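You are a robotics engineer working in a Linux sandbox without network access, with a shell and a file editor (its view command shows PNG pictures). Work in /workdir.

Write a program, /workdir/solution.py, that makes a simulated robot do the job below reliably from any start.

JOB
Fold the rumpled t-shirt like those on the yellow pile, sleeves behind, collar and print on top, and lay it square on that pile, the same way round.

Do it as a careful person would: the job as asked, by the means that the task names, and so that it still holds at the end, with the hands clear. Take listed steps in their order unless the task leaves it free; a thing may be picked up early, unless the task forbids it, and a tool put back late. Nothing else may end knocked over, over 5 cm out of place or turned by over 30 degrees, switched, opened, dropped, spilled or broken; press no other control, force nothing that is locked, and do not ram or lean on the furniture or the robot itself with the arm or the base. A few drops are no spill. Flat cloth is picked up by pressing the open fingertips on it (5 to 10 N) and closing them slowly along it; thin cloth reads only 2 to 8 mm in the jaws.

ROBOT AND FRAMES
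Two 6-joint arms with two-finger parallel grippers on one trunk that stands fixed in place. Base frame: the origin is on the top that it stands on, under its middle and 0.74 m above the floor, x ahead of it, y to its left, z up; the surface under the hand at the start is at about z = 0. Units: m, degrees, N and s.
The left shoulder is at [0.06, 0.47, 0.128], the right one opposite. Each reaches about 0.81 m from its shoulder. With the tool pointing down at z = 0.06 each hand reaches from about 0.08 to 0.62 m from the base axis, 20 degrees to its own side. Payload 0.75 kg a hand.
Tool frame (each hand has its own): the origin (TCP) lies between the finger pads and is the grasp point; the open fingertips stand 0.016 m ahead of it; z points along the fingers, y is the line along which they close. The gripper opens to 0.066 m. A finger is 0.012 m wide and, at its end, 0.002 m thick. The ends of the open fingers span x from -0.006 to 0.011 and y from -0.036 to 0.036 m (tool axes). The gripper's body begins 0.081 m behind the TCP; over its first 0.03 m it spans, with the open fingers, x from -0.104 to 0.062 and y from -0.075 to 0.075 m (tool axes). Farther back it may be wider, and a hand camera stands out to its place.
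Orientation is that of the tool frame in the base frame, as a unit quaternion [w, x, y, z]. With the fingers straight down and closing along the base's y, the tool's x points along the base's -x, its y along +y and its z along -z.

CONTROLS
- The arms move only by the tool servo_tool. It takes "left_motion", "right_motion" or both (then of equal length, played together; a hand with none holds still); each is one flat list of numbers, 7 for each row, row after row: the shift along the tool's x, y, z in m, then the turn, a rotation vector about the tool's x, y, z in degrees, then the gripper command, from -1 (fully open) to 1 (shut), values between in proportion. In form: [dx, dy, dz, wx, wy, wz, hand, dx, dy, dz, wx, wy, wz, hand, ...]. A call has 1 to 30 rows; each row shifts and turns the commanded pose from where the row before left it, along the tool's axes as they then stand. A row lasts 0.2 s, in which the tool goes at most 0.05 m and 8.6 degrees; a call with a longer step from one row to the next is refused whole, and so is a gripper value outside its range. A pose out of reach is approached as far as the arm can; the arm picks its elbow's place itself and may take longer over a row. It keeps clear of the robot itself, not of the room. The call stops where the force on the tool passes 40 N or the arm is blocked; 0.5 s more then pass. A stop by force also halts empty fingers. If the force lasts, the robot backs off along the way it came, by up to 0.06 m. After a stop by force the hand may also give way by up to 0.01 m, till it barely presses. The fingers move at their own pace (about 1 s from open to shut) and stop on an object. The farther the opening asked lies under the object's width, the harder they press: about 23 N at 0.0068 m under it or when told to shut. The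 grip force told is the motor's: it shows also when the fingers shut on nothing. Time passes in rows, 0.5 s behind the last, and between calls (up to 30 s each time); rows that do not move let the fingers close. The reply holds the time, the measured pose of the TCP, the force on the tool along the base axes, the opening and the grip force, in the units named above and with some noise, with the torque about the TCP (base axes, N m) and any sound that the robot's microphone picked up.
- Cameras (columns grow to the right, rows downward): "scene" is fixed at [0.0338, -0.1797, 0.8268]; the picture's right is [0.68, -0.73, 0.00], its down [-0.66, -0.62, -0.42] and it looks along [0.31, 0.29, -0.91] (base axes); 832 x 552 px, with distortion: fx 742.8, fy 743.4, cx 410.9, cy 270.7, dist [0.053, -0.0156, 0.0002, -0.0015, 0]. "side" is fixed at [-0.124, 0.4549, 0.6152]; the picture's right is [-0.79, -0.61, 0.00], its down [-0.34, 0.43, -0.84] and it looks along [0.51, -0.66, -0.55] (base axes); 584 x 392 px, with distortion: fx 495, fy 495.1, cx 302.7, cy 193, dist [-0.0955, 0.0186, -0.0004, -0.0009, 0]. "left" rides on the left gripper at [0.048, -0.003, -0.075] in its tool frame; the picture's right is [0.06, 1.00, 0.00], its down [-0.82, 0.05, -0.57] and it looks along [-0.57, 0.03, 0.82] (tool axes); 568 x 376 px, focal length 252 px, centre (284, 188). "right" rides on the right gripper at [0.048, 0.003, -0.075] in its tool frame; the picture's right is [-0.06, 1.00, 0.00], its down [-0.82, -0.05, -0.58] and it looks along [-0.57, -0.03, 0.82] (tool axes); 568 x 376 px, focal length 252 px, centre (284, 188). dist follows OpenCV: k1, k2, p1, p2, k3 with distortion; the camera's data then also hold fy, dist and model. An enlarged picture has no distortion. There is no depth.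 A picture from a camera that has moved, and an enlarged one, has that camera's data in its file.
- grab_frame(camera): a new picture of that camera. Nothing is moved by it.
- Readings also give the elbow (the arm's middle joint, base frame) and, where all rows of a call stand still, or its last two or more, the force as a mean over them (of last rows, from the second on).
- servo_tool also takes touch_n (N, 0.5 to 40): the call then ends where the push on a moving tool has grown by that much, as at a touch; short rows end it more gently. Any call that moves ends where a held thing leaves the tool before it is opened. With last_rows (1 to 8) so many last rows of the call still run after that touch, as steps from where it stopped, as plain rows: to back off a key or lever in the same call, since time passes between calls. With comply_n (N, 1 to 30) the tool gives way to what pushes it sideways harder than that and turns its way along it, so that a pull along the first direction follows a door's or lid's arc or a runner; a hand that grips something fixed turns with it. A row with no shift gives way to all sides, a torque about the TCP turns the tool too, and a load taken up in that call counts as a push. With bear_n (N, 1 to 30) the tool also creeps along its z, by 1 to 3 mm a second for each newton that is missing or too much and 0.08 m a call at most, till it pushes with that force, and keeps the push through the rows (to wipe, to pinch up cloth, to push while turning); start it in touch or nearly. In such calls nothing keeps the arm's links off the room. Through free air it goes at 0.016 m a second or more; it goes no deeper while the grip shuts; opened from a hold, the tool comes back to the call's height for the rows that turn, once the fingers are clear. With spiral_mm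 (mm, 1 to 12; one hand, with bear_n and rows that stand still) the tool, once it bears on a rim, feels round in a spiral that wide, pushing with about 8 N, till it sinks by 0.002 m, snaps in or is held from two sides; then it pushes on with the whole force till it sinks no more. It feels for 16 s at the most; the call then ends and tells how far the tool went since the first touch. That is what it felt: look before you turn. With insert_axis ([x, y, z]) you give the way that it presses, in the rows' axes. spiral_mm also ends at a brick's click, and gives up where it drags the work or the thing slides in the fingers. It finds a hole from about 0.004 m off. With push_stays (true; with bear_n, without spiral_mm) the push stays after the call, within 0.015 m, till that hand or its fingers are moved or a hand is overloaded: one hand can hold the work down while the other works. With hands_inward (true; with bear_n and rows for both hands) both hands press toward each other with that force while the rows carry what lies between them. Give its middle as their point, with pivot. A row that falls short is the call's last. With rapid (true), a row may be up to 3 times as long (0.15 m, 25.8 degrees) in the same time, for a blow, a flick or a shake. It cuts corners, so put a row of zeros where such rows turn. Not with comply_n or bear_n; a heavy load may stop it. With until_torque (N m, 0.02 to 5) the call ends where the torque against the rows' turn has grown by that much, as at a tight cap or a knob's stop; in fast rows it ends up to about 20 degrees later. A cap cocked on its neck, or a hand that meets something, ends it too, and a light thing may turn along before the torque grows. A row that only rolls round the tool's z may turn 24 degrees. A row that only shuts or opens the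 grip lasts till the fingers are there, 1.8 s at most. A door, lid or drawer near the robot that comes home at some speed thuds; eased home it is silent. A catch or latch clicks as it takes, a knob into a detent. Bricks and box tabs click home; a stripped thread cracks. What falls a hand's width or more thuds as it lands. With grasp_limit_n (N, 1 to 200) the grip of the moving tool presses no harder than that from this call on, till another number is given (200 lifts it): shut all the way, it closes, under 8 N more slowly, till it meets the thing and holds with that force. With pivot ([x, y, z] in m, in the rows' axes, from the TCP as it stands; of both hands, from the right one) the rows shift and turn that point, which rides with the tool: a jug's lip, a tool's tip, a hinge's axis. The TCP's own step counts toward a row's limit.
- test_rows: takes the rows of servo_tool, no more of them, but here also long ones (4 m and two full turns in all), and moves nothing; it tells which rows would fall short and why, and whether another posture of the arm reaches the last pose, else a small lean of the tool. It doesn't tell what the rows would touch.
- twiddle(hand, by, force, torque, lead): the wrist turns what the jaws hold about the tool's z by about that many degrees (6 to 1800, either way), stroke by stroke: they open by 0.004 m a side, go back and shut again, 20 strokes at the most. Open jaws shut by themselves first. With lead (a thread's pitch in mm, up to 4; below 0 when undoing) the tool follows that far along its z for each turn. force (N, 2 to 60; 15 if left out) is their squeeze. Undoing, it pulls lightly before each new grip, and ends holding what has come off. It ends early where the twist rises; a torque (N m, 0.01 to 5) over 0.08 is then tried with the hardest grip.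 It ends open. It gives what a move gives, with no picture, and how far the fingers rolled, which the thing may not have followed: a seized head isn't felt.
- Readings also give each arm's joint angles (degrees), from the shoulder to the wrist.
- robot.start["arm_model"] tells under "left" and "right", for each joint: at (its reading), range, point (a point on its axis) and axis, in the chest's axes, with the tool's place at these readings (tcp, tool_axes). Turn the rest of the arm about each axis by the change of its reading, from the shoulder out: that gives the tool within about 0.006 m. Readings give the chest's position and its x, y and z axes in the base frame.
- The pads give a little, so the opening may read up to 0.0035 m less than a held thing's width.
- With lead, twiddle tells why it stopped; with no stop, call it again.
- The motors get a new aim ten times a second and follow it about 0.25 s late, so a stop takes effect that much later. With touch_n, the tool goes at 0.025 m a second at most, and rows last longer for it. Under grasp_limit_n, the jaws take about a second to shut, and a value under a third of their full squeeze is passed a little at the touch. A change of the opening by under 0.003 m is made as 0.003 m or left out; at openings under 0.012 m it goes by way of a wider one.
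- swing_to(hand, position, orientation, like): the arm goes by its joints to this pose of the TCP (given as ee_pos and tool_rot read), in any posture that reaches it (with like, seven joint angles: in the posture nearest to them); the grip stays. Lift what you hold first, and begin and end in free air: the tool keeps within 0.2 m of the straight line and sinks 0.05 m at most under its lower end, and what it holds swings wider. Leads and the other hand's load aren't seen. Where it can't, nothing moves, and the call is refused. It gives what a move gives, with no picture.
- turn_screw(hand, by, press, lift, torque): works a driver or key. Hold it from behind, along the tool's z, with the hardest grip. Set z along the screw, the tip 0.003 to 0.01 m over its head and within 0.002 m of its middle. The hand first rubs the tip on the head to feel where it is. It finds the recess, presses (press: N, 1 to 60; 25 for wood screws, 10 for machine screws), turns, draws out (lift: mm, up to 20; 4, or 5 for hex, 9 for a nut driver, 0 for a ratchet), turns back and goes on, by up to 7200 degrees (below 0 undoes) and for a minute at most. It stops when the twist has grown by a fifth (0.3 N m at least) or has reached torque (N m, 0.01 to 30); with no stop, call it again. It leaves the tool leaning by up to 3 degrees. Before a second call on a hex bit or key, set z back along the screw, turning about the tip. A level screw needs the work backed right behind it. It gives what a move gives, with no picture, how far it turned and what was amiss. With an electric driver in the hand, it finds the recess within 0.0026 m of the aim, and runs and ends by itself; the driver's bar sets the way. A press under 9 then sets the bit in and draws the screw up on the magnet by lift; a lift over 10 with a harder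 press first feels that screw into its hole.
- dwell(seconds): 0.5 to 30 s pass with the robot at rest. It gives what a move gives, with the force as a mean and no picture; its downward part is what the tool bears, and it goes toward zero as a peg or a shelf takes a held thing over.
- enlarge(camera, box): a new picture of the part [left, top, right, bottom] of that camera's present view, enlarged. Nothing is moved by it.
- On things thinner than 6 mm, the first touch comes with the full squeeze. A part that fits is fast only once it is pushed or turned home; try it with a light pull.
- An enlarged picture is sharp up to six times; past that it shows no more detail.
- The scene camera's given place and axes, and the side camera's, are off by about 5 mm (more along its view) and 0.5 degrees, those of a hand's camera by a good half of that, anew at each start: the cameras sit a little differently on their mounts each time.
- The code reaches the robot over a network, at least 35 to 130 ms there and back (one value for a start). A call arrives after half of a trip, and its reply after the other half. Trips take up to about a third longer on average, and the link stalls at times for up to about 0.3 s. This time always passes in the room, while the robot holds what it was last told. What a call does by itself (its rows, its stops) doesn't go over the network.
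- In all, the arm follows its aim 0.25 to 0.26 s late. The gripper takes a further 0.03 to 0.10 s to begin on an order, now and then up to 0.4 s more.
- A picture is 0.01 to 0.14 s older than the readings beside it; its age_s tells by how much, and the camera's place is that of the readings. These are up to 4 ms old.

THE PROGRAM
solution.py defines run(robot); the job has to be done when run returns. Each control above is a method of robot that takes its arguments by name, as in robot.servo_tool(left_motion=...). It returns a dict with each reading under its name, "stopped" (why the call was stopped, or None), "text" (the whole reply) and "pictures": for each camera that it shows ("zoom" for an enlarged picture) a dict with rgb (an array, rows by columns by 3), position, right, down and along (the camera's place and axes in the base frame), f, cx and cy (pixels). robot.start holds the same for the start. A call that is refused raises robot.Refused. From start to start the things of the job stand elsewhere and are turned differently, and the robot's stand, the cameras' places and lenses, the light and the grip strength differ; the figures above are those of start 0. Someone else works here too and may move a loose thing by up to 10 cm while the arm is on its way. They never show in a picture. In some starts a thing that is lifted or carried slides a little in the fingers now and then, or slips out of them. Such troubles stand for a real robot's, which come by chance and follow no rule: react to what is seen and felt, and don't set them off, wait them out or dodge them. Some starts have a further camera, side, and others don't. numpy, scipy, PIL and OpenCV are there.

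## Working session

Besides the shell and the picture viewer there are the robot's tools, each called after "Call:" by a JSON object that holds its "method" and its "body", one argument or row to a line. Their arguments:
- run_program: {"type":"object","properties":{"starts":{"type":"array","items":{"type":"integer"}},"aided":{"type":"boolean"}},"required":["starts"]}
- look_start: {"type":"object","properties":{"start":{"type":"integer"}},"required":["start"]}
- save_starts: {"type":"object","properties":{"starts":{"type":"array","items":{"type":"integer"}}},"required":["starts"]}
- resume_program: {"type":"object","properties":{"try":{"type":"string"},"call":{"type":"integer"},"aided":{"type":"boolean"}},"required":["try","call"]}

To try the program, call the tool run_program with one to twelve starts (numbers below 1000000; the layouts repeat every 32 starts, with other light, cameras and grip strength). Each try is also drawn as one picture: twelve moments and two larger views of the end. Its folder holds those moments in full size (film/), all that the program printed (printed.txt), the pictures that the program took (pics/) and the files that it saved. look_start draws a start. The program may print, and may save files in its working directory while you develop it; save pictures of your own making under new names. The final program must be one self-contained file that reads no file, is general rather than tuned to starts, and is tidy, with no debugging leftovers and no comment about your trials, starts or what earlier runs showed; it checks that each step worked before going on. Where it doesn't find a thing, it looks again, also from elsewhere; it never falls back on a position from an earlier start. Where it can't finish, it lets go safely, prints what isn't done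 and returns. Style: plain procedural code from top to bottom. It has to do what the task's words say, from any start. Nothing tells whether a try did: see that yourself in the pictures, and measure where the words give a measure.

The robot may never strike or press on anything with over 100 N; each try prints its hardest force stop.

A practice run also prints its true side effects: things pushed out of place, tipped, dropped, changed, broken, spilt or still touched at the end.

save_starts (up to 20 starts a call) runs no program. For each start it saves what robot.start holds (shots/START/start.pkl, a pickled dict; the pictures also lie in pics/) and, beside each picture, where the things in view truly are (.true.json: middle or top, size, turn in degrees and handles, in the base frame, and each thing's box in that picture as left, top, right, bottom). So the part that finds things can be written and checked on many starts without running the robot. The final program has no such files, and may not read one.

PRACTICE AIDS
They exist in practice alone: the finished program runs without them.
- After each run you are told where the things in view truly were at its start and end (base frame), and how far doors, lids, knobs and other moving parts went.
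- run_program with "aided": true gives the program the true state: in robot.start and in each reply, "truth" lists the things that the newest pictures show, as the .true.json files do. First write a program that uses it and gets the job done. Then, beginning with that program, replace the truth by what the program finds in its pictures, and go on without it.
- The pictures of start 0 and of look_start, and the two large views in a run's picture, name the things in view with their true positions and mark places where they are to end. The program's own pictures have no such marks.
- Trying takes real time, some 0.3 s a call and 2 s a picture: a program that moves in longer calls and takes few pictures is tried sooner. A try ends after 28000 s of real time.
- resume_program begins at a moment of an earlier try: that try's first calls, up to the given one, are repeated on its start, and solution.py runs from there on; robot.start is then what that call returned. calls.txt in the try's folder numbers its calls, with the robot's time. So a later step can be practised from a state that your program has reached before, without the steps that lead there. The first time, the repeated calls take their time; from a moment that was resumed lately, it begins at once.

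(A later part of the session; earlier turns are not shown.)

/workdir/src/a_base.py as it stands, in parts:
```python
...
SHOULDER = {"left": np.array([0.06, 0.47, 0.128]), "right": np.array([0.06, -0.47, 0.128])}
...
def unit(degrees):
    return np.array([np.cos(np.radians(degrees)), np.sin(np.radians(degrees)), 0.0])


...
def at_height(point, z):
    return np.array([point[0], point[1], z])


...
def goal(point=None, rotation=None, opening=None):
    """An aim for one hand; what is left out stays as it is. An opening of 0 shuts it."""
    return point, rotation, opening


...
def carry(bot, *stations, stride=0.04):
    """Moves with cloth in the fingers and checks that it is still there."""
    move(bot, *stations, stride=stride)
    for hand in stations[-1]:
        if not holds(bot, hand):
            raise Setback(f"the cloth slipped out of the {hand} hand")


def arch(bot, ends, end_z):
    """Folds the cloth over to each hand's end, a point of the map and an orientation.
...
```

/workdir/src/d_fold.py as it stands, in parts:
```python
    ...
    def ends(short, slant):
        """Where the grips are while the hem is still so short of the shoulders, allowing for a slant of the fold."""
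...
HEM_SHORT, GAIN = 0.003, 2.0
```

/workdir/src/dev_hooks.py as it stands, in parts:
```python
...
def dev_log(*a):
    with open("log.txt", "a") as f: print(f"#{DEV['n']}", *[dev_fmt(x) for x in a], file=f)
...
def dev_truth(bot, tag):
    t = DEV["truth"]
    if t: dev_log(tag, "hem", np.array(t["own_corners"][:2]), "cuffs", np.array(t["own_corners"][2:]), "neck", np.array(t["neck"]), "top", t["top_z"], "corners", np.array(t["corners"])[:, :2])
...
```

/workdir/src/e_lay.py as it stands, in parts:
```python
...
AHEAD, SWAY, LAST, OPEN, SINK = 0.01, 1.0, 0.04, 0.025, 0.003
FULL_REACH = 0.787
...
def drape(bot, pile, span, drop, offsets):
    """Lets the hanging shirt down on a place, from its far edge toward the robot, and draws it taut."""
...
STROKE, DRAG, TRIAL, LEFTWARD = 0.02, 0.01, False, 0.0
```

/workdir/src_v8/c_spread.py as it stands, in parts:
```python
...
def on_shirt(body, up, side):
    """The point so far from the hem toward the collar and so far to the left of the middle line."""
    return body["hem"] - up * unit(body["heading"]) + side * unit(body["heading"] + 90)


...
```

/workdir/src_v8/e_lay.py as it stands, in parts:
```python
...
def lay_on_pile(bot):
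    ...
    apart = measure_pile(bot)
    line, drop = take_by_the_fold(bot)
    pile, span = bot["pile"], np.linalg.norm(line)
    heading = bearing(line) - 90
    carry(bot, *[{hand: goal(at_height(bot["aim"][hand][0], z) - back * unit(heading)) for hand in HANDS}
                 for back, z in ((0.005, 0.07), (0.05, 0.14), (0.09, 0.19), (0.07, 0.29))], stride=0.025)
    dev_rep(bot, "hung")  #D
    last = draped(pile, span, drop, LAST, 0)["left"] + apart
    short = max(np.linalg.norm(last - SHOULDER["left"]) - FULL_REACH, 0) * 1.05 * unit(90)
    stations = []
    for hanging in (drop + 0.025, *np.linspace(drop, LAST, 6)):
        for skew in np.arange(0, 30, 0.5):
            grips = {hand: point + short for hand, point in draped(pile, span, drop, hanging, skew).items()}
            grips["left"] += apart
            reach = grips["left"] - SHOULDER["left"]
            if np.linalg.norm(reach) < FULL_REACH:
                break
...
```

```bash
cd /workdir && cat src/d_fold.py src/e_lay.py src/z_run.py
```

```text
# ---------------------------------------------------------------- folding

def follow(body, old, new):
    """The body's frame moved along with the part of the outline that two maps share."""
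    nearness = np.exp(-0.5 * (ndimage.distance_transform_edt(~(new["mask"] ^ ndimage.binary_erosion(new["mask"]))) / 2) ** 2)
    nearness = np.pad(nearness, 60).astype(np.float32)
    outline, best = outline_of(old) - body["hem"], (-1, None, None)
    for turn in sorted(np.arange(-20, 20.1, 1.0), key=abs):
        turned = Rotation.from_euler("z", turn, degrees=True).apply(outline) + body["hem"]
        cells = np.round((turned - new["points"][0, 0])[:, :2] / CELL).astype(int)
        corner = cells.min(0)
        stamp = np.zeros(np.ptp(cells, axis=0) + 1, np.float32)
        stamp[tuple((cells - corner).T)] = 1 / len(cells)
        _, score, _, (column, row) = cv2.minMaxLoc(cv2.matchTemplate(nearness, stamp, cv2.TM_CCORR))
        if score > best[0] + 0.01:
            best = (score, turn, CELL * np.append(np.array([row, column]) - 60 - corner, 0))
    dev_log("follow", *best)  #D
    if best[0] < 0.3:
        raise Setback("the shirt has lost its shape")
    return {**body, "hem": body["hem"] + best[2], "heading": body["heading"] + best[1]}


def flat_shirt(bot):
    """Checks that the shirt lies flat and face down; returns the map and the body's frame."""
    view = look(bot)
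    body = body_frame(view, 0)
    up, side = shirt_coordinates(body, view["cloth"])
    body["length"] = up[np.abs(side) < 0.08].max()
    dev_log("flat", body, side.min(), side.max())  #D
    return view, body


def fold_side(bot, hand, view, body, place):
    """Folds the side next to a hand in over the back: that hand takes the hem's corner, the other one the cuff.

    The shirt is first drawn to a place. Tells whether the hands got hold of it.
    """
    sign, other = SIDE[hand], OTHER[hand]
    outward = body["heading"] + 90 * sign
    corner = hem_corner(view, body, sign, 0.004)
    near = np.linalg.norm((view["cloth"] + bot["offset"][other] - SHOULDER[other])[:, :2], axis=1) < 0.715
    cuff = tip(view["cloth"][near], outward, 0.012) - 0.01 * unit(outward)
    grips = {hand: (corner, level_tool(hand, corner, body["heading"])),
             other: (cuff, level_tool(other, cuff, outward + 180 + 10 * sign, 20))}
    if not pinch(bot, view, grips, 0.032):
        return False
    lifts, draws, ends = {}, {}, {}
    for taker, z, slack, width in ((hand, 0.045, 0.008, 0.194), (other, 0.11, 0.02, 0.21)):
        up, side = shirt_coordinates(body, grips[taker][0])
        lifts[taker], draws[taker] = (goal(at_height(on_shirt(frame, up, side - sign * slack) + bot["offset"][taker], z))
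                                      for frame in (body, place))
        ends[taker] = on_shirt(place, up, sign * width - side)
    dev_log("side", hand, body, place, [shirt_coordinates(body, grips[h][0]) for h in (hand, other)])  #D
    carry(bot, lifts, draws, stride=0.025)
    fold_over(bot, {hand: (ends[hand], tool(place["heading"], 25, place["heading"] + 90 * sign)),
                    other: (ends[other], grips[other][1])}, 0.03)
    return True


OTHER = {"left": "right", "right": "left"}


def fold_sides(bot, view, body):
    """Folds the right side in, with the shirt drawn over to where the right hand reaches the left cuff; then the left."""
    for hand in ("right", "left"):
        for attempt in range(4):
            y = -0.012 if hand == "right" else bot["pile"]["middle"][1] + 0.305
            place = {"hem": np.array([0.535, y, 0.0]) - bot["offset"]["right"], "heading": 0.0}
            if hand == "left" and on_shirt(body, 0.25, 0)[1] > place["hem"][1] - 0.015:
                place = body
            done = fold_side(bot, hand, view, body, place)
            old, view = view, look(bot)
            body = follow(body, old, view)
            dev_log("body now", body)  #D
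            if done:
                break
        else:
            raise Setback("a side could not be pinched")
    up, side = shirt_coordinates(body, view["cloth"])  #D
    dev_log("strip", *[[side[np.abs(up - u) < 0.005].max(), side[np.abs(up - u) < 0.005].min()] for u in (0.02, 0.1, 0.2, 0.3)], up.min(), up.max())  #D
    return view, body


def fold_in_half(bot, view, body):
    """Takes the hem in both hands, draws the shirt straight and lays the hem on the shoulders."""
    for attempt in range(4):
        up, side = shirt_coordinates(body, view["cloth"])
        grips, across = {}, {}
        for hand in HANDS:
            across[hand] = SIDE[hand] * ((SIDE[hand] * side[up < 0.03]).max() - 0.018)
            edge = up[np.abs(side - across[hand]) < 0.008].min()
            point = on_shirt(body, edge + 0.007 + 0.003 * attempt, across[hand])
            grips[hand] = (point, level_tool(hand, point, body["heading"] - 88 * SIDE[hand], 35))
        if pinch(bot, view, grips, 0.034, thickness=0.002):
            break
        old, view = view, look(bot)
        body = follow(body, old, view)
    else:
        raise Setback("the hem could not be pinched")
    dev_scene(bot, "pinched")  #D
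    draw = np.clip(0.575 - (body["hem"] + bot["offset"]["right"])[0], 0.01, 0.06)
    carry(bot, {hand: goal(at_height(bot["aim"][hand][0] + draw * unit(body["heading"]), 0.035)) for hand in HANDS},
          stride=0.02)
    dev_scene(bot, "drawn")  #D
    strip = strip_frame(scan(bot, 0.012), body)
    span = (bot["aim"]["left"][0] - bot["aim"]["right"][0]) @ unit(strip["heading"] + 90)
    dev_log("half frame", strip, span)  #D

    def ends(short, slant):
        """Where the grips are while the hem is still so short of the shoulders, allowing for a slant of the fold."""
        aims = {}
        for hand, lean in (("left", 24), ("right", 30)):  # the left forearm stands steeper here
            across = SIDE[hand] * span / 2
            end = on_shirt(strip, -HEM_SHORT - short + GAIN * slant * across, across)
            aims[hand] = (end, tilt(level_tool(hand, end, strip["heading"] - 88 * SIDE[hand], lean), 28, strip["heading"]))
        return aims

    arch(bot, ends(0.045, 0), 0.08)
    dev_scene(bot, "near")  #D
    up, side = shirt_coordinates(strip, scan(bot, 0.03)["cloth"])
    slant, fold = edge_line(side, -up, np.arange(-0.06, 0.061, 0.01))
    dev_log("half slant", np.degrees(slant), fold)  #D
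    carry(bot, {hand: goal(at_height(end + bot["offset"][hand], 0.035), rotation)
                for hand, (end, rotation) in ends(0, np.clip(slant, -0.2, 0.2)).items()}, stride=0.02)
    dev_scene(bot, "down")  #D
    release(bot, HANDS, 0.022)


def strip_frame(view, body):
    """The frame of the shirt with its sides folded in, measured from the tips of its collar."""
    up, side = shirt_coordinates(body, view["cloth"])
    end = up[np.abs(side) < 0.08].max()
    stations = end - np.arange(0.04, 0.29, 0.01)
    slope, middle = np.subtract(edge_line(up, side, stations), edge_line(up, -side, stations)) / 2
    return {"hem": on_shirt(body, end, middle + slope * end), "heading": body["heading"] - np.degrees(np.arctan(slope))}


HEM_SHORT, GAIN = 0.003, 2.0
# ---------------------------------------------------------------- laying it on the pile

def take_by_the_fold(bot):
    """Takes a deep bite at both ends of the fold, which keeps the sides folded in; returns the line between the grips."""
    for attempt in range(4):
        view = look(bot, 0.012)
        box = rectangle(view["cloth"])
        out = (view["cloth"] - box["middle"]) @ unit(box["heading"])
        side = (view["cloth"] - box["middle"]) @ unit(box["heading"] + 90)
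        slope, end = edge_line(side, out, np.arange(-0.06, 0.061, 0.01))
        heading = box["heading"] - np.degrees(np.arctan(slope))
        grips = {}
        for hand in HANDS:
            across = SIDE[hand] * ((SIDE[hand] * side[np.abs(out - end + 0.025) < 0.012]).max() - INSET)
            point = (box["middle"] + (end + slope * across - DEEP) * unit(box["heading"])
                     + across * unit(box["heading"] + 90))
            grips[hand] = (point, tilt(level_tool(hand, point, heading - 90 * SIDE[hand], LEAN), ALPHA, heading + 180))
        dev_log("packet", box, heading)  #D
        dev_marks(bot, view, [grips[hand][0] for hand in HANDS])  #D
        if pinch(bot, view, grips, WIDE, clearance=0.055, thickness=0.0055):
            return grips["left"][0] - grips["right"][0], box["length"] - 0.013
    raise Setback("the folded shirt could not be pinched")


INSET, DEEP, WIDE, LEAN, ALPHA = 0.022, 0.022, 0.062, 32, 28
AHEAD, SWAY, LAST, OPEN, SINK = 0.01, 1.0, 0.04, 0.025, 0.003
FULL_REACH = 0.787


def draped(pile, span, drop, hanging, skew):
    """Where the two grips are while so much of the folded shirt still hangs over its place on the pile.

    With a skew it rises from the pile along a slanted line, which brings both grips toward the left arm.
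    """
    foot = pile["middle"] + (min(hanging, drop) - drop + AHEAD + FOLDED_LENGTH / 2) * unit(pile["heading"])
    line = unit(pile["heading"] + 90 + skew)
    rise = np.radians(np.interp(hanging, (0.04, 0.1, drop), (55, 72, 90)))
    upward = np.sin(rise) * UP - np.cos(rise) * unit(pile["heading"] + skew)
    sine, cosine = np.sin(np.radians(skew)), np.cos(np.radians(skew))
    middle = at_height(foot, pile["top"] + 0.005) + hanging * (SWAY * sine * line + cosine * upward)
    return {hand: middle + SIDE[hand] * span / 2 * (cosine * line - sine * upward) for hand in HANDS}


def track(bot, grips, heading, stride):
    """Carries the cloth to the grips, aiming ahead by as much as the hands now trail."""
    station = {}
    for hand, point in grips.items():
        aim = point - np.clip(position(bot, hand) - bot["aim"][hand][0], -0.025, 0.025)
        reach = aim - SHOULDER[hand]
        aim = SHOULDER[hand] + reach * min(FULL_REACH / np.linalg.norm(reach), 1)
        station[hand] = goal(aim, laying_tool(hand, aim, heading))
    carry(bot, station, stride=stride)
    dev_log("track", *[np.round(1000 * (position(bot, h) - grips[h])) for h in HANDS])  #D


def drape(bot, pile, span, drop, offsets):
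    """Lets the hanging shirt down on a place, from its far edge toward the robot, and draws it taut."""
    last = draped(pile, span, drop, LAST, 0)["left"] + offsets["left"]
    short = (max(np.linalg.norm(last - SHOULDER["left"]) - FULL_REACH, 0) * 1.05 + LEFTWARD) * unit(90)
    for hanging in (drop + 0.04, drop + 0.02, *np.linspace(drop, LAST, 6)):
        for skew in np.arange(0, 30, 0.5):
            grips = {hand: point + short + offsets[hand] for hand, point in draped(pile, span, drop, hanging, skew).items()}
            if np.linalg.norm(grips["left"] - SHOULDER["left"]) < FULL_REACH:
                break
        if hanging == drop: dev_log("station", grips, skew, short)  #D
        track(bot, grips, pile["heading"] + skew, 0.02)
    track(bot, {hand: point - DRAG * unit(pile["heading"]) - SINK * UP for hand, point in grips.items()}, pile["heading"], 0.01)
    dev_rep(bot, "laid")  #D


def hang(bot, heading, steps):
    carry(bot, *[{hand: goal(at_height(bot["aim"][hand][0], z) + ahead * unit(heading)) for hand in HANDS}
                 for ahead, z in steps], stride=0.025)


def try_out(bot, span, drop):
    """Drapes the shirt on the table first. Returns how far ahead and to the left of its aim the collar end falls."""
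    place = {"middle": np.array([0.32, -0.01, 0.0]), "heading": 0.0, "top": 0.0}
    drape(bot, place, span, drop, bot["offset"])
    dev_scene(bot, "trial")  #D
    cloth = scan(bot, 0.02)["cloth"] - place["middle"]
    end = cloth[np.abs(cloth[:, 1]) < 0.08, 0].max()
    edges = [cloth[np.abs(cloth[:, 0] - end + back) < CELL, 1] for back in np.arange(0.035, 0.08, 0.005)]
    hang(bot, 0, ((0.02, 0.08), (0.06, 0.15), (0.09, 0.2), (0.07, 0.29)))
    miss = end - FOLDED_LENGTH / 2, np.mean([(edge.max() + edge.min()) / 2 for edge in edges])
    dev_log("trial", miss, np.mean([np.ptp(edge) for edge in edges]))  #D
    return miss


def lay_on_pile(bot):
    """Lifts the folded shirt by its fold and drapes it onto the pile from the far edge, print up."""
    line, drop = take_by_the_fold(bot)
    span = np.linalg.norm(line) + 0.006
    hang(bot, bearing(line) - 90, ((-0.005, 0.07), (-0.05, 0.14), (-0.09, 0.19), (-0.07, 0.29)))
    pile = bot["pile"]
    if TRIAL:
        ahead, left = try_out(bot, span, drop)
        turn = -np.degrees(np.arctan(np.clip(left, -0.035, 0.035) / 0.12))
        grip_line = on_pile(pile, -0.075 - np.clip(ahead, -0.03, 0.03) / 2, 0)
        pile = {**pile, "middle": grip_line + 0.075 * unit(pile["heading"] + turn), "heading": pile["heading"] + turn}
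    drape(bot, pile, span, drop, {"left": pile["apart"], "right": np.zeros(3)})
    move(bot, {hand: goal(opening=OPEN) for hand in HANDS},
         {hand: goal(bot["aim"][hand][0] - STROKE * unit(pile["heading"])) for hand in HANDS}, stride=0.012)
    release(bot, HANDS)


STROKE, DRAG, TRIAL, LEFTWARD = 0.02, 0.01, False, 0.0
PILE_GUESSES = [np.array([x, y, 0]) for x, y in ((0.29, -0.32), (0.4, -0.25), (0.3, -0.45))]


def begin(robot):
    bot = {"robot": robot, "reading": robot.start, "cameras": list(robot.start["pictures"]),
           "offset": {hand: np.zeros(3) for hand in HANDS}, "looks": {hand: 0 for hand in HANDS}}
    if "left_ee_pos" not in robot.start: bot["reading"] = robot.dwell(seconds=0.5)  #D
    bot["aim"] = {hand: (position(bot, hand), orientation(bot, hand), FULL_OPENING) for hand in HANDS}
    return bot


def work(bot):
    bot["pile"] = find_pile(bot, PILE_GUESSES)
    lay_sideways(bot)
    lay_face_down(bot, 0)
    turn_collar_out(bot)
    view, body = flat_shirt(bot)
    view, body = fold_sides(bot, view, body)
    fold_in_half(bot, view, body)
    park(bot)
    measure_pile(bot)
    lay_on_pile(bot)
    park(bot)
    view_from_above(bot, bot["pile"]["view"]["cloth"].mean(0), 0.075)
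    dev_log("END", DEV["truth"])


def run(robot):
    bot = begin(robot)
    try:
        work(bot)
    except Exception as e:
        import traceback
        dev_log(traceback.format_exc())
        print(repr(e), traceback.extract_tb(e.__traceback__)[2].name)
```

```bash
cd /workdir && cat src/dev_hooks.py; for f in exp9 exp16 exp17; do echo "## $f"; cat src/$f.txt; done; cat lg.sh fin.py multi.py; cat variants.txt
```

```text
# ======== development hooks
import pickle
DEV = {"n": 0, "k": 0, "truth": None}
def dev_fmt(v):
    if isinstance(v, np.ndarray): return str(np.round(v, 4).tolist())
    if isinstance(v, (float, np.floating)): return f"{v:.4f}"
    if isinstance(v, dict): return "{" + " ".join(f"{k}={dev_fmt(x)}" for k, x in v.items() if k not in ("view", "camera")) + "}"
    if isinstance(v, (list, tuple)): return "[" + " ".join(dev_fmt(x) for x in v) + "]"
    return str(v)
def dev_log(*a):
    with open("log.txt", "a") as f: print(f"#{DEV['n']}", *[dev_fmt(x) for x in a], file=f)
def dev_call(bot, reply):
    DEV["n"] += 1
    t = [t for t in reply.get("truth") or [] if t["name"] == "yellow t-shirt"]
    if t: DEV["truth"] = t[0]; DEV["reply"] = reply
    head = reply["text"].split("clock")[0].strip()
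    if "left_ee_pos" in reply and (head or reply["stopped"]): dev_log("NOTE", reply["stopped"], head[:300].replace("\n", " | "))
def dev_rep(bot, tag):
    r = bot["reading"]
    dev_log(tag, f"t={r['clock']}", *[f"{h[0]}: p={r[h+'_ee_pos']} e={dev_fmt(position(bot,h)-bot['aim'][h][0])} F={r[h+'_wrist_force']} gap={r[h+'_finger_gap']};" for h in HANDS])
def dev_pinch(bot, pts):
    r = bot["reading"]
    dev_log("pinch", f"t={r['clock']}", *[f"{h[0]}: p={r[h+'_ee_pos']} miss={dev_fmt((position(bot,h)-p)[:2])} Fz={r[h+'_wrist_force'][2]} gap={r[h+'_finger_gap']};" for h, p in pts.items()])
def dev_image(bot, tag, im):
    DEV["k"] += 1
    cv2.imwrite(f"d{DEV['k']:02d}_{DEV['n']:03d}_{tag}.png", np.ascontiguousarray(np.clip(im, 0, 255).astype(np.uint8)[::-1, ::-1, ::-1]))
def dev_draw(view, pts=()):
    im = view["colours"].copy()
    im[view["mask"] ^ ndimage.binary_erosion(view["mask"])] = (255, 0, 255)
    for p in pts:
        i, j = np.round((p[:2] - view["points"][0, 0, :2]) / CELL).astype(int)
        cv2.circle(im, (int(j), int(i)), 2, (255, 0, 0), -1)
    return im[:, 100:]
def dev_view(bot, view):
    t = DEV["truth"]
    dev_log("look", f"t={bot['reading']['clock']}", "err", bot["offset"], *(["own", t["own_corners"], "neck", t["neck"], t["lies_open"], t["top_z"]] if t else []))
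    dev_image(bot, "look", dev_draw(view))
    with open(f"state_{DEV['n']:03d}.pkl", "wb") as f:
        pickle.dump({k: ({a: b for a, b in v.items() if a != "view"} if k == "pile" else v) for k, v in bot.items() if k not in ("robot", "reading")}, f)
def dev_marks(bot, view, pts): dev_image(bot, "marks", dev_draw(view, pts))
def dev_match(bot, hand, colours, inside, mapped, best, score, shift, point, expected):
    im = colours * (0.4 + 0.6 * inside[..., None]); n = im.shape[0]
    m = mapped[best[0]:best[0] + n, best[1]:best[1] + n]
    im[m ^ ndimage.binary_erosion(m, border_value=1)] = (255, 0, 255)
    cv2.circle(im, (int(n // 2 + shift[1] / CELL), int(n // 2 + shift[0] / CELL)), 1, (255, 0, 0), -1)
    dev_log("match", hand, point[:2], "shift", shift, "total", shift + expected[:2], "score", float(score))
    dev_image(bot, "match_" + hand[0], cv2.resize(im, (240, 240), interpolation=cv2.INTER_NEAREST))

STARTS={0: [0.034, -0.18, 0.827], 1: [0.118, -0.062, 0.84], 2: [0.09, -0.075, 1.126], 3: [0.082, 0.245, 0.841], 4: [0.123, 0.183, 0.867], 5: [0.023, 0.111, 0.885], 6: [0.121, -0.018, 0.852], 7: [0.036, -0.157, 1.06], 8: [0.265, 0.063, 0.86], 9: [0.027, -0.13, 0.803], 10: [0.07, -0.081, 0.821], 11: [0.191, 0.188, 0.916], 12: [-0.026, 0.156, 0.808], 13: [0.123, -0.011, 0.881], 14: [0.07, 0.204, 0.866], 15: [0.106, 0.035, 0.858], 16: [0.05, 0.151, 0.876], 17: [0.118, 0.139, 0.867], 18: [0.091, 0.147, 0.911], 19: [0.142, -0.205, 1.075], 20: [0.078, 0.196, 0.859], 21: [0.088, 0.053, 0.837], 22: [0.054, 0.066, 1.064], 23: [0.079, -0.069, 0.842], 24: [0.094, -0.123, 1.034], 25: [0.111, 0.05, 0.882], 26: [0.006, 0.14, 0.844], 27: [0.087, -0.006, 1.071], 28: [0.046, 0.017, 0.844], 29: [-0.013, 0.004, 1.085], 30: [0.018, 0.079, 0.856], 31: [0.102, 0.166, 0.868]}
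def dev_start(bot):
    if "START" in globals(): return START
    p = np.array(bot['robot'].start['pictures']['scene']['position'])
    return min(STARTS, key=lambda k: np.linalg.norm(p - STARTS[k]))

def dev_shot(bot, tag):
    cam = picture(bot, "side" if "side" in bot["cameras"] and tag != "hung" else "scene")
    p = project(cam, (position(bot, "left") + position(bot, "right")) / 2 - [0.03, 0, 0.05]).astype(int)
    r = 170 if cam["rgb"].shape[1] > 700 else 110
    im = np.pad(cam["rgb"], ((400, 400), (400, 400), (0, 0)))[p[1] + 400 - r:p[1] + 400 + r, p[0] + 400 - r:p[0] + 400 + r]
    if im.size: dev_image(bot, tag, im[::-1, ::-1])
    dev_truth(bot, tag)

def dev_elbow(step):
    for hand, (point, rotation, _) in step.items():
        w = point - WRIST_TO_TCP * rotation.apply(UP) - SHOULDER[hand]
        d = np.linalg.norm(w)
        s = np.arcsin(w[2] / d) + np.arccos(min(d / (2 * ARM_LINK), 1))
        e = SHOULDER[hand] + ARM_LINK * (np.cos(s) * unit(bearing(w)) + np.sin(s) * UP)
        if hand == "left" and e[1] > max(0.5, DEV.get("elbow", 0) + 0.005):
            DEV["elbow"] = e[1]; dev_log("ELBOW", e, point)

def dev_top(bot, level):
    p = DEV.setdefault("spot", bot["pile"]["middle"].copy())
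    pose = at_height(p - [0.045, 0, 0], 0.30)
    move(bot, {"right": goal(pose + [0.03, 0.03, 0.03], tool(0, 26, 180), FULL_OPENING)}, {"right": goal(pose)}, stride=0.048)
    reply = bot["robot"].grab_frame(camera="right"); dev_call(bot, reply); cam = reply["pictures"]["right"]
    x, y = np.meshgrid(np.arange(-0.16, 0.16, 0.001), np.arange(-0.15, 0.15, 0.001), indexing="ij")
    colours, _ = top_view(cam, np.stack([x + p[0], y + p[1], np.full_like(x, level)], -1))
    top = [t for t in reply.get("truth") or [] if t["name"] == "folded yellow t-shirt" and t["centre"][2] > 0.045]
    return colours, top
def dev_before(bot):
    colours, top = dev_top(bot, 0.058)
    DEV["outline"] = patches(cloth_in(colours))[0]
    if top: DEV["true pile"] = np.array(top[0]["centre"])
def dev_side(bot, tag="fromleft"):
    p = bot["pile"]["middle"]
    spot = np.array([p[0], p[1] + 0.2, 0.14])
    move(bot, {"right": goal(spot + [0, 0, 0.12], tool(-90, 30, -90), FULL_OPENING)}, {"right": goal(spot, tool(-90, 45, -90))}, stride=0.048)
    cam = picture(bot, "right")
    dev_image(bot, tag, cam["rgb"][75:235, 150:420, :])
    move(bot, {"right": goal(spot + [0, 0, 0.12], tool(-45, 20, -90))}, stride=0.048)
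def dev_end(bot, tag="END"):
    move(bot, {"left": goal(np.array([0.33, 0.3, 0.26]), tool(), FULL_OPENING), "right": goal(at_height(bot["aim"]["right"][0], 0.3))}, stride=0.048)
    colours, _ = dev_top(bot, 0.08)
    if "outline" in DEV: colours[DEV["outline"] ^ ndimage.binary_erosion(DEV["outline"])] = (255, 0, 255)
    dev_image(bot, "top", colours)
    if "true pile" in DEV:
        t = DEV["truth"]; rel = lambda p: np.round(1000 * (np.array(p)[..., :2] - DEV["true pile"][:2])).astype(int).tolist()
        dev_log(tag, "top", t["top_z"], "neck", rel(t["neck"]), "hem", rel(t["own_corners"][:2]), "cuffs", rel(t["own_corners"][2:]), "mid", rel(t["centre"]), "corners", rel(t["corners"]))
    dev_side(bot)

def dev_truth(bot, tag):
    t = DEV["truth"]
    if t: dev_log(tag, "hem", np.array(t["own_corners"][:2]), "cuffs", np.array(t["own_corners"][2:]), "neck", np.array(t["neck"]), "top", t["top_z"], "corners", np.array(t["corners"])[:, :2])
def dev_resume(bot, run):
    import glob
    d = f"/workdir/runs/{run}_start{dev_start(bot)}"
    calls = [l.split() for l in open(d + "/calls.txt") if l[0].isdigit()]
    fs = {int(f[-7:-4]): f for f in glob.glob(d + "/state_*.pkl")}
    n = min((c for c in calls if int(c[0]) in fs), key=lambda c: abs(float(c[1]) - bot["reading"]["clock"]))[0]
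    bot.update(pickle.load(open(fs[int(n)], "rb")))
    dev_log("resumed", n)
    fine = [l for l in open(d + "/log.txt") if "pile fine" in l]
    if fine and "apart" not in bot["pile"]: bot["pile"]["apart"] = np.array(eval(fine[-1][fine[-1].rindex("["):]))

def dev_close(bot, tag, point, size=0.2, names=("scene", "side")):
    for name in names:
        if name not in bot["cameras"]: continue
        cam = bot["robot"].start["pictures"].get(name) or DEV.setdefault(name, None) or picture(bot, name)
        DEV[name] = cam
        p = project(cam, np.array(point)); r = size * cam["f"] / np.linalg.norm(np.array(point) - cam["position"])
        h, w = cam["rgb"].shape[:2]
        box = [int(max(p[0] - r, 0)), int(max(p[1] - r, 0)), int(min(p[0] + r, w)), int(min(p[1] + r, h))]
        if box[2] - box[0] < 20 or box[3] - box[1] < 20: continue
        reply = bot["robot"].enlarge(camera=name, box=box); dev_call(bot, reply)
        dev_image(bot, tag, reply["pictures"]["zoom"]["rgb"][::-1, ::-1])
    dev_truth(bot, tag)
def dev_load(bot, path):
    bot.update(pickle.load(open("/workdir/runs/" + path, "rb")))
def dev_variant():
    import os
    lines = open("/workdir/variants.txt").read().split("\n")
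    open("/workdir/variants.txt", "w").write("\n".join(lines[1:]))
    globals().update(eval("dict(" + lines[0] + ")")); dev_log("VARIANT", lines[0]); print(lines[0])
def dev_mid(bot): return (position(bot, "left") + position(bot, "right")) / 2

def dev_stop(bot, reply, row):
    dev_log("STOP", reply["stopped"], re.findall(r"(?:left|right) hand[^|\n]{0,90}", reply["text"]),
            *[f"{h[0]}: p={reply[h+'_ee_pos']} aim={dev_fmt(row[h][0])} F={reply[h+'_wrist_force']} j={reply[h+'_joint angles']}" for h in row])

SHOTS = False
def dev_pile_shot(bot, tag):
    if SHOTS: dev_close(bot, tag, at_height(bot["pile"]["middle"], 0.08), 0.16, ("side",) if "side" in bot["cameras"] and dev_start(bot) not in (2,) else ("scene",))


def dev_scene(bot, tag):
    if not SHOTS and tag != "trial": return
    cam = picture(bot, "scene")
    x, y = np.meshgrid(np.arange(0.12, 0.64, 0.0013), np.arange(-0.16, 0.16, 0.0013), indexing="ij")
    dev_image(bot, "sc_" + tag, top_view(cam, np.stack([x, y, np.full_like(x, 0.02)], -1) - bot["offset"]["right"])[0])
    t = DEV["truth"]; mm = lambda p: np.round(1000 * np.array(p)).astype(int).tolist()
    dev_log("half", tag, "hem", mm(t["own_corners"][:2]), "neck", mm(t["neck"]), "hands", [mm(position(bot, h)) for h in HANDS], [bot["reading"][h + "_finger_gap"] for h in HANDS])
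def dev_body(bot, run):
    l = [l for l in open(f"/workdir/runs/{run}_start{dev_start(bot)}/log.txt") if "body now" in l][-1]
    return {"hem": np.array(eval(re.search(r"hem=(\[.*?\])", l)[1])), **{k: float(re.search(k + r"=([-\d.]+)", l)[1]) for k in ("heading", "width", "length")}}
## exp9

def work(bot):
    bot["pile"] = find_pile(bot, PILE_GUESSES)
    lay_sideways(bot)
    lay_face_down(bot, 0)
    turn_collar_out(bot)
    view, body = flat_shirt(bot)
    view, body = fold_sides(bot, view, body)
    fold_in_half(bot, view, body)
    measure_pile(bot)
    dev_before(bot)
    lay_on_pile(bot)
    dev_end(bot)
## exp16

def work(bot):
    dev_variant()
    dev_resume(bot, "071")
    dev_before(bot)
    lay_on_pile(bot)
    dev_end(bot)
## exp17

SHOTS = True
def work(bot):
    dev_variant()
    dev_resume(bot, "078")
    view = look(bot)
    dev_scene(bot, "strip")
    fold_in_half(bot, view, dev_body(bot, "078"))
    park(bot)
    dev_scene(bot, "packet")
    up, side = shirt_coordinates({"hem": np.zeros(3), "heading": 0}, scan(bot, 0.015)["cloth"])
    dev_log("half result", np.degrees(edge_line(side, -up, side.mean() + np.arange(-0.06, 0.061, 0.01))[0]), np.ptp(up), np.ptp(side))
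#!/bin/bash
# lg.sh n regex [starts]: the logs of the last n runs
n=$1; pat=$2; shift; shift
for r in $(ls runs | cut -c1-3 | uniq | tail -$n); do for d in $(ls -d runs/${r}_* | sort -t t -k3 -n); do
if [ -n "$1" ] && ! echo " $* " | grep -q " ${d##*start} "; then continue; fi
echo "== $d"; grep STOP $d/log.txt | head -3 | cut -c1-420; sed -E 's/e=\[[^]]*\] //g' $d/log.txt | grep -v STOP | grep -E "$pat" | cut -c1-270 | head -40; done; done; date
#!/usr/bin/env python3
# fin.py run height [starts]: per try the looks from the flat shirt on, and the end pictures
import sys,glob,re,cv2,numpy as np
run=sys.argv[1]; H=int(sys.argv[2])
if run=='last': run=sorted(glob.glob('runs/*'))[-1].split('/')[1][:3]
ds=sorted([d for r in run.split(',') for d in glob.glob(f'runs/{r}_*')],key=lambda d:int(d.split('start')[1]))
if sys.argv[3:]: ds=[d for d in ds if d.split('start')[1] in sys.argv[3:]]
rows=[]
for d in ds:
    fs=sorted(glob.glob(d+'/d*.png'),key=lambda f:int(f.split('/')[-1][1:].split('_')[0])); looks=[f for f in fs if 'look' in f]
    ends=[f for f in fs if 'fromleft' in f]
    if ends: ends=[f for f in fs if 'trial' in f]+[f for f in fs if '_top' in f]+ends
    ims=[]
    for f in (looks[3:] or looks)[-9:]+ends:
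        im=cv2.imread(f)
        if 'look' in f: im=im[25:275,110:290] if ims else im[25:275,55:305]
        if 'above' in f: im=im[30:190,30:190]
        if 'trial' in f: im=im[130:370]
        if '_top' in f: im=im[25:295,15:285]
        im=cv2.resize(im,(int(im.shape[1]*H/im.shape[0]),H),interpolation=cv2.INTER_AREA if H<im.shape[0] else cv2.INTER_CUBIC)
        cv2.putText(im,d.split('start')[1]+':'+f.split('_')[-2],(2,12),0,.45,(255,255,255),1);ims.append(im)
    if not ims: continue
    r=np.hstack(ims)
    if rows and rows[-1].shape[1]+r.shape[1]<1900: rows[-1]=np.hstack([rows[-1],r])
    else: rows.append(r)
w=max(r.shape[1] for r in rows)
cv2.imwrite('v/a.png',np.vstack([np.pad(r,((0,2),(0,w-r.shape[1]),(0,0))) for r in rows]))
#!/usr/bin/env python3
# multi.py run,run,.. regex height: one row per try
import sys,glob,re,cv2,numpy as np
cv2.imwrite("v/a.png",np.zeros((20,20,3),np.uint8))
pat,H=sys.argv[2],int(sys.argv[3])
runs=sys.argv[1].split(',')
if runs[0].startswith('last'): runs=sorted({d.split('/')[1][:3] for d in glob.glob('runs/*')})[-int(runs[0][4:] or 1):]
rows=[]
for d in [d for r in runs for d in sorted(glob.glob(f'runs/{r}_*'),key=lambda d:int(d.split('start')[1]))]:
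    if sys.argv[4:] and d.split('start')[1] not in sys.argv[4:]: continue
    ims=[]
    for f in sorted(glob.glob(d+'/d*.png')):
        if not re.search(pat,f.split('/')[-1]): continue
        im=cv2.imread(f)
        if re.search('look|marks',f): im=im[25:275,60:300]
        if 'above' in f: im=im[30:190,30:190]
        im=cv2.resize(im,(int(im.shape[1]*H/im.shape[0]),H),interpolation=cv2.INTER_AREA if H<im.shape[0] else cv2.INTER_CUBIC)
        cv2.putText(im,d.split('/')[1].replace('_start','/')+':'+f.split('/')[-1][4:-4],(2,12),0,.42,(255,255,255),1);ims.append(im)
    if rows and sum(i.shape[1] for i in rows[-1]+ims)>1900 or not rows: rows.append([])
    for im in ims:
        if sum(i.shape[1] for i in rows[-1])+im.shape[1]>1900: rows.append([])
        rows[-1].append(im)
rows=[np.hstack(r) for r in rows if r];w=max(r.shape[1] for r in rows)
cv2.imwrite('v/a.png',np.vstack([np.pad(r,((0,2),(0,w-r.shape[1]),(0,0))) for r in rows]))
START=22
```

```bash
cd /workdir && ls -d runs/07[89]* runs/08*; for d in runs/08[0-3]*; do echo "== $d"; grep -E "half|END|VARIANT|flat |strip" $d/log.txt | cut -c1-210; done | head -120
```

```text
runs/078_start1
runs/078_start13
runs/078_start21
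runs/078_start3
runs/078_start30
runs/078_start4
runs/078_start7
runs/078_start8
runs/078_start9
runs/079_start21
runs/080_start30
runs/081_start21
runs/082_start30
runs/083_start1
runs/083_start13
runs/083_start21
runs/083_start3
runs/083_start30
runs/083_start7
runs/083_start9
runs/084_start6
runs/085_start6
== runs/080_start30
#0 VARIANT START=30
#3 half strip hem [[540 52 15] [549 -34 24]] neck [176 -33 2] hands [[333 420 256] [329 -423 251]] [0.0660 0.0660]
#13 half pinched hem [[547 51 17] [559 -41 23]] neck [185 -34 2] hands [[534 68 26] [545 -65 24]] [0.0032 0.0036]
#15 half drawn hem [[573 54 26] [585 -38 40]] neck [211 -32 2] hands [[560 73 34] [574 -64 38]] [0.0032 0.0036]
#17 half down hem [[195 19 24] [184 -67 34]] neck [199 -32 2] hands [[197 42 37] [208 -96 43]] [0.0030 0.0034]
#21 half packet hem [[185 20 5] [179 -71 4]] neck [199 -32 2] hands [[326 418 258] [325 -420 259]] [0.0654 0.0660]
== runs/081_start21
#0 VARIANT START=21
#3 half strip hem [[537 28 17] [539 -55 18]] neck [169 -12 2] hands [[332 420 256] [327 -422 252]] [0.0659 0.0659]
#14 half pinched hem [[541 20 18] [553 -61 16]] neck [184 -8 2] hands [[539 49 28] [531 -89 16]] [0.0032 0.0035]
#16 half drawn hem [[565 22 28] [578 -62 41]] neck [214 -7 2] hands [[572 53 36] [563 -93 38]] [0.0029 0.0035]
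#17 half frame {hem=[0.2032, -0.0005, 0.0] heading=-3.6194} 0.1468
#19 half near hem [[230 35 80] [244 -61 79]] neck [214 -7 2] hands [[254 73 86] [239 -75 90]] [0.0029 0.0032]
#20 half slant -6.5062 0.1873
#22 half down hem [[198 37 34] [186 -55 25]] neck [211 -7 2] hands [[227 73 42] [178 -68 43]] [0.0029 0.0032]
#26 half packet hem [[185 41 2] [180 -44 2]] neck [211 -7 2] hands [[327 420 259] [325 -419 259]] [0.0656 0.0656]
#27 half result 2.2918 0.2000 0.1840
== runs/082_start30
#0 VARIANT START=30
#3 half strip hem [[540 52 15] [549 -34 24]] neck [176 -33 2] hands [[333 420 256] [329 -423 251]] [0.0660 0.0660]
#12 half pinched hem [[537 48 22] [556 -43 24]] neck [183 -34 2] hands [[534 68 25] [544 -66 24]] [0.0028 0.0036]
#14 half drawn hem [[563 50 28] [582 -40 40]] neck [208 -36 2] hands [[559 73 34] [572 -64 37]] [0.0028 0.0036]
#15 half frame {hem=[0.2052, -0.0316, 0.0] heading=5.5225} 0.1395
#17 half near hem [[243 9 78] [226 -64 81]] neck [209 -36 2] hands [[235 42 86] [248 -93 86]] [0.0028 0.0036]
#18 half slant 3.6130 0.1952
#20 half down hem [[193 0 33] [188 -65 34]] neck [197 -41 2] hands [[183 33 39] [211 -94 43]] [0.0028 0.0036]
#24 half packet hem [[178 -3 4] [180 -70 3]] neck [197 -41 2] hands [[326 421 258] [325 -420 258]] [0.0660 0.0660]
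#25 half result -7.0187 0.2040 0.1820
== runs/083_start1
#51 flat {hem=[0.5321, 0.0347, 0.0] heading=-4.7636 width=0.2838 length=0.3764} -0.2336 0.2167
#80 strip [0.0928 -0.0976] [0.0949 -0.0975] [0.0909 -0.0919] [0.0903 -0.0862] -0.0113 0.3799
#98 half frame {hem=[0.1907, -0.0252, 0.0] heading=3.6791} 0.1590
#100 half slant 3.6766 0.2079
#135 half trial hem [[401 77 10] [386 -99 9]] neck [427 -39 2] hands [[267 51 40] [260 -94 31]] [0.0070 0.0081]
#145 END top 0.0980 neck [87 7] hem [[37 78] [53 -56]] cuffs [[28 18] [25 33]] mid [-18 9] corners [[-104 86] [-98 -75] [79 -87] [70 98]]
== runs/083_start13
#58 flat {hem=[0.5454, 0.0294, 0.0] heading=2.4654 width=0.2910 length=0.3765} -0.2158 0.2176
#90 strip [0.0904 -0.0896] [0.0837 -0.0904] [0.0748 -0.0873] [0.0698 -0.0942] -0.0062 0.3718
#102 half frame {hem=[0.1983, -0.0016, 0.0] heading=0.8851} 0.1573
#104 half slant 0.8851 0.1837
#141 half trial hem [[405 66 14] [383 -104 15]] neck [416 12 5] hands [[264 51 41] [258 -91 31]] [0.0070 0.0057]
#151 END top 0.1080 neck [94 28] hem [[84 53] [48 -66]] cuffs [[21 -23] [20 28]] mid [-7 0] corners [[-84 63] [-93 -72] [98 -66] [98 77]]
== runs/083_start21
#51 flat {hem=[0.5422, 0.0237, 0.0] heading=2.6242 width=0.2852 length=0.3626} -0.2175 0.2276
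#81 strip [0.0725 -0.0927] [0.0728 -0.0900] [0.0830 -0.0842] [0.0891 -0.0741] -0.0038 0.3680
#92 half frame {hem=[0.214, -0.0062, 0.0] heading=-1.5533} 0.1385
#94 half slant -5.3714 0.1841
#139 half trial hem [[361 43 11] [358 -64 6]] neck [362 23 10] hands [[261 51 42] [255 -76 31]] [0.0086 0.0070]
#149 END top 0.1120 neck [71 33] hem [[64 35] [43 -24]] cuffs [[6 17] [-10 7]] mid [-19 25] corners [[-91 -51] [38 -56] [80 94] [-79 106]]
== runs/083_start3
#47 flat {hem=[0.5411, 0.0405, 0.0] heading=-5.7177 width=0.2926 length=0.3757} -0.2305 0.2236
#76 strip [0.0985 -0.0877] [0.0935 -0.0931] [0.0853 -0.0952] [0.0911 -0.0897] -0.0071 0.3786
#87 half frame {hem=[0.207, -0.0361, 0.0] heading=4.9713} 0.1470
#89 half slant 4.9650 0.1978
#124 half trial hem [[400 66 7] [368 -70 8]] neck [402 -28 2] hands [[260 75 42] [258 -72 36]] [0.0075 0.0069]
#134 END top 0.1130 neck [100 -24] hem [[70 73] [54 -48]] cuffs [[35 -10] [55 2]] mid [-5 -2] corners [[-91 -77] [84 -88] [78 82] [-73 69]]
== runs/083_start30
#48 flat {hem=[0.5419, 0.038, 0.0] heading=-2.4953 width=0.2909 length=0.3883} -0.2290 0.2238
#79 strip [0.0942 -0.0859] [0.0869 -0.0872] [0.0878 -0.0843] [0.0867 -0.0814] -0.0056 0.3903
#102 half frame {hem=[0.2215, -0.0359, 0.0] heading=5.1462} 0.1381
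#104 half slant 5.1393 0.1853
#137 half trial hem [[362 39 12] [352 -76 16]] neck [340 -30 17] hands [[230 49 40] [227 -77 38]] [0.0078 0.0086]
#147 END top 0.1070 neck [53 -25] hem [[59 11] [64 -35]] cuffs [[11 21] [-28 -5]] mid [-35 -2] corners [[-103 -69] [30 -93] [72 23] [-93 87]]
== runs/083_start7
#46 flat {hem=[0.5338, 0.0552, 0.0] heading=-9.6078 width=0.2887 length=0.3750} -0.2222 0.2191
#74 strip [0.0860 -0.1035] [0.0927 -0.1012] [0.0890 -0.0994] [0.0891 -0.0869] -0.0085 0.3764
#92 half frame {hem=[0.2013, -0.0258, 0.0] heading=6.5846} 0.1506
#94 half slant 1.3206 0.1915
#128 half trial hem [[401 78 15] [391 -60 16]] neck [403 -10 7] hands [[272 80 40] [279 -70 35]] [0.0076 0.0084]
#138 END top 0.1060 neck [85 -74] hem [[81 2] [37 -89]] cuffs [[10 -43] [30 -39]] mid [-11 -29] corners [[-107 -89] [71 -110] [86 43] [-55 70]]
== runs/083_start9
#48 flat {hem=[0.5368, 0.0317, 0.0] heading=1.6532 width=0.2819 length=0.3723} -0.2177 0.2202
#78 strip [0.0916 -0.0947] [0.0929 -0.0958] [0.0914 -0.0953] [0.0938 -0.0911] -0.0088 0.3794
#89 half frame {hem=[0.1834, -0.0199, 0.0] heading=1.9676} 0.1346
#91 half slant -0.6877 0.1987
#124 half trial hem [[396 57 6] [370 -70 14]] neck [410 0 2] hands [[268 64 42] [269 -71 33]] [0.0078 0.0072]
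#134 END top 0.1040 neck [86 -11] hem [[36 49] [33 -38]] cuffs [[22 -1] [3 13]] mid [-23 2] corners [[-116 -67] [62 -100] [90 65] [-69 104]]
```

```bash
cd /workdir && cp -r src src_v9 && python3 - <<'E'
import re
p='src/d_fold.py'; s=open(p).read()
s=s.replace('''    def ends(short, slant):
        """Where the grips are while the hem is still so short of the shoulders, allowing for a slant of the fold."""''','''    def ends(short, slant):
        """Where the grips are with the hem so short of the collar's tips, allowing for a slant of the fold."""''')
s=s.replace("end = on_shirt(strip, -HEM_SHORT - short + GAIN * slant * across, across)","end = on_shirt(strip, 2 * slant * across - short, across)")
s=s.replace("arch(bot, ends(0.045, 0), 0.08)","arch(bot, ends(0.08, 0), 0.085)")
s=s.replace('''    carry(bot, {hand: goal(at_height(end + bot["offset"][hand], 0.035), rotation)
                for hand, (end, rotation) in ends(0, np.clip(slant, -0.2, 0.2)).items()}, stride=0.02)''','''    short = 0.03 + np.clip(2 * (FOLD_AIM - fold), -0.035, 0.03)  # the fold moves half as far as the hem
    carry(bot, {hand: goal(at_height(end + bot["offset"][hand], 0.035), rotation)
                for hand, (end, rotation) in ends(short, np.clip(slant, -0.2, 0.2)).items()}, stride=0.02)''')
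s=s.replace("HEM_SHORT, GAIN = 0.003, 2.0","FOLD_AIM = 0.207")
open(p,'w').write(s)
p='src/e_lay.py'; s=open(p).read()
a=s.index("def try_out"); b=s.index("def lay_on_pile")
s=s[:a]+s[b:]
a=s.index("    if TRIAL:"); b=s.index("    drape(bot, pile, span, drop, {")
s=s[:a]+s[b:]
s=s.replace("STROKE, DRAG, TRIAL, LEFTWARD = 0.02, 0.01, False, 0.0","STROKE, DRAG = 0.02, 0.01")
s=s.replace("short = (max(np.linalg.norm(last - SHOULDER[\"left\"]) - FULL_REACH, 0) * 1.05 + LEFTWARD) * unit(90)","short = max(np.linalg.norm(last - SHOULDER[\"left\"]) - FULL_REACH, 0) * 1.05 * unit(90)")
s=s.replace("AHEAD, SWAY, LAST, OPEN, SINK = 0.01,","AHEAD, SWAY, LAST, OPEN, SINK = 0.004,")
s=s.replace('''        dev_log("packet", box, heading)  #D''','''        dev_log("packet", box, heading)  #D
        dev_truth(bot, "packet")  #D''')
open(p,'w').write(s)
E
./mk.sh exp9.txt
```

```text
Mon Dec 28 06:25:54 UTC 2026
```

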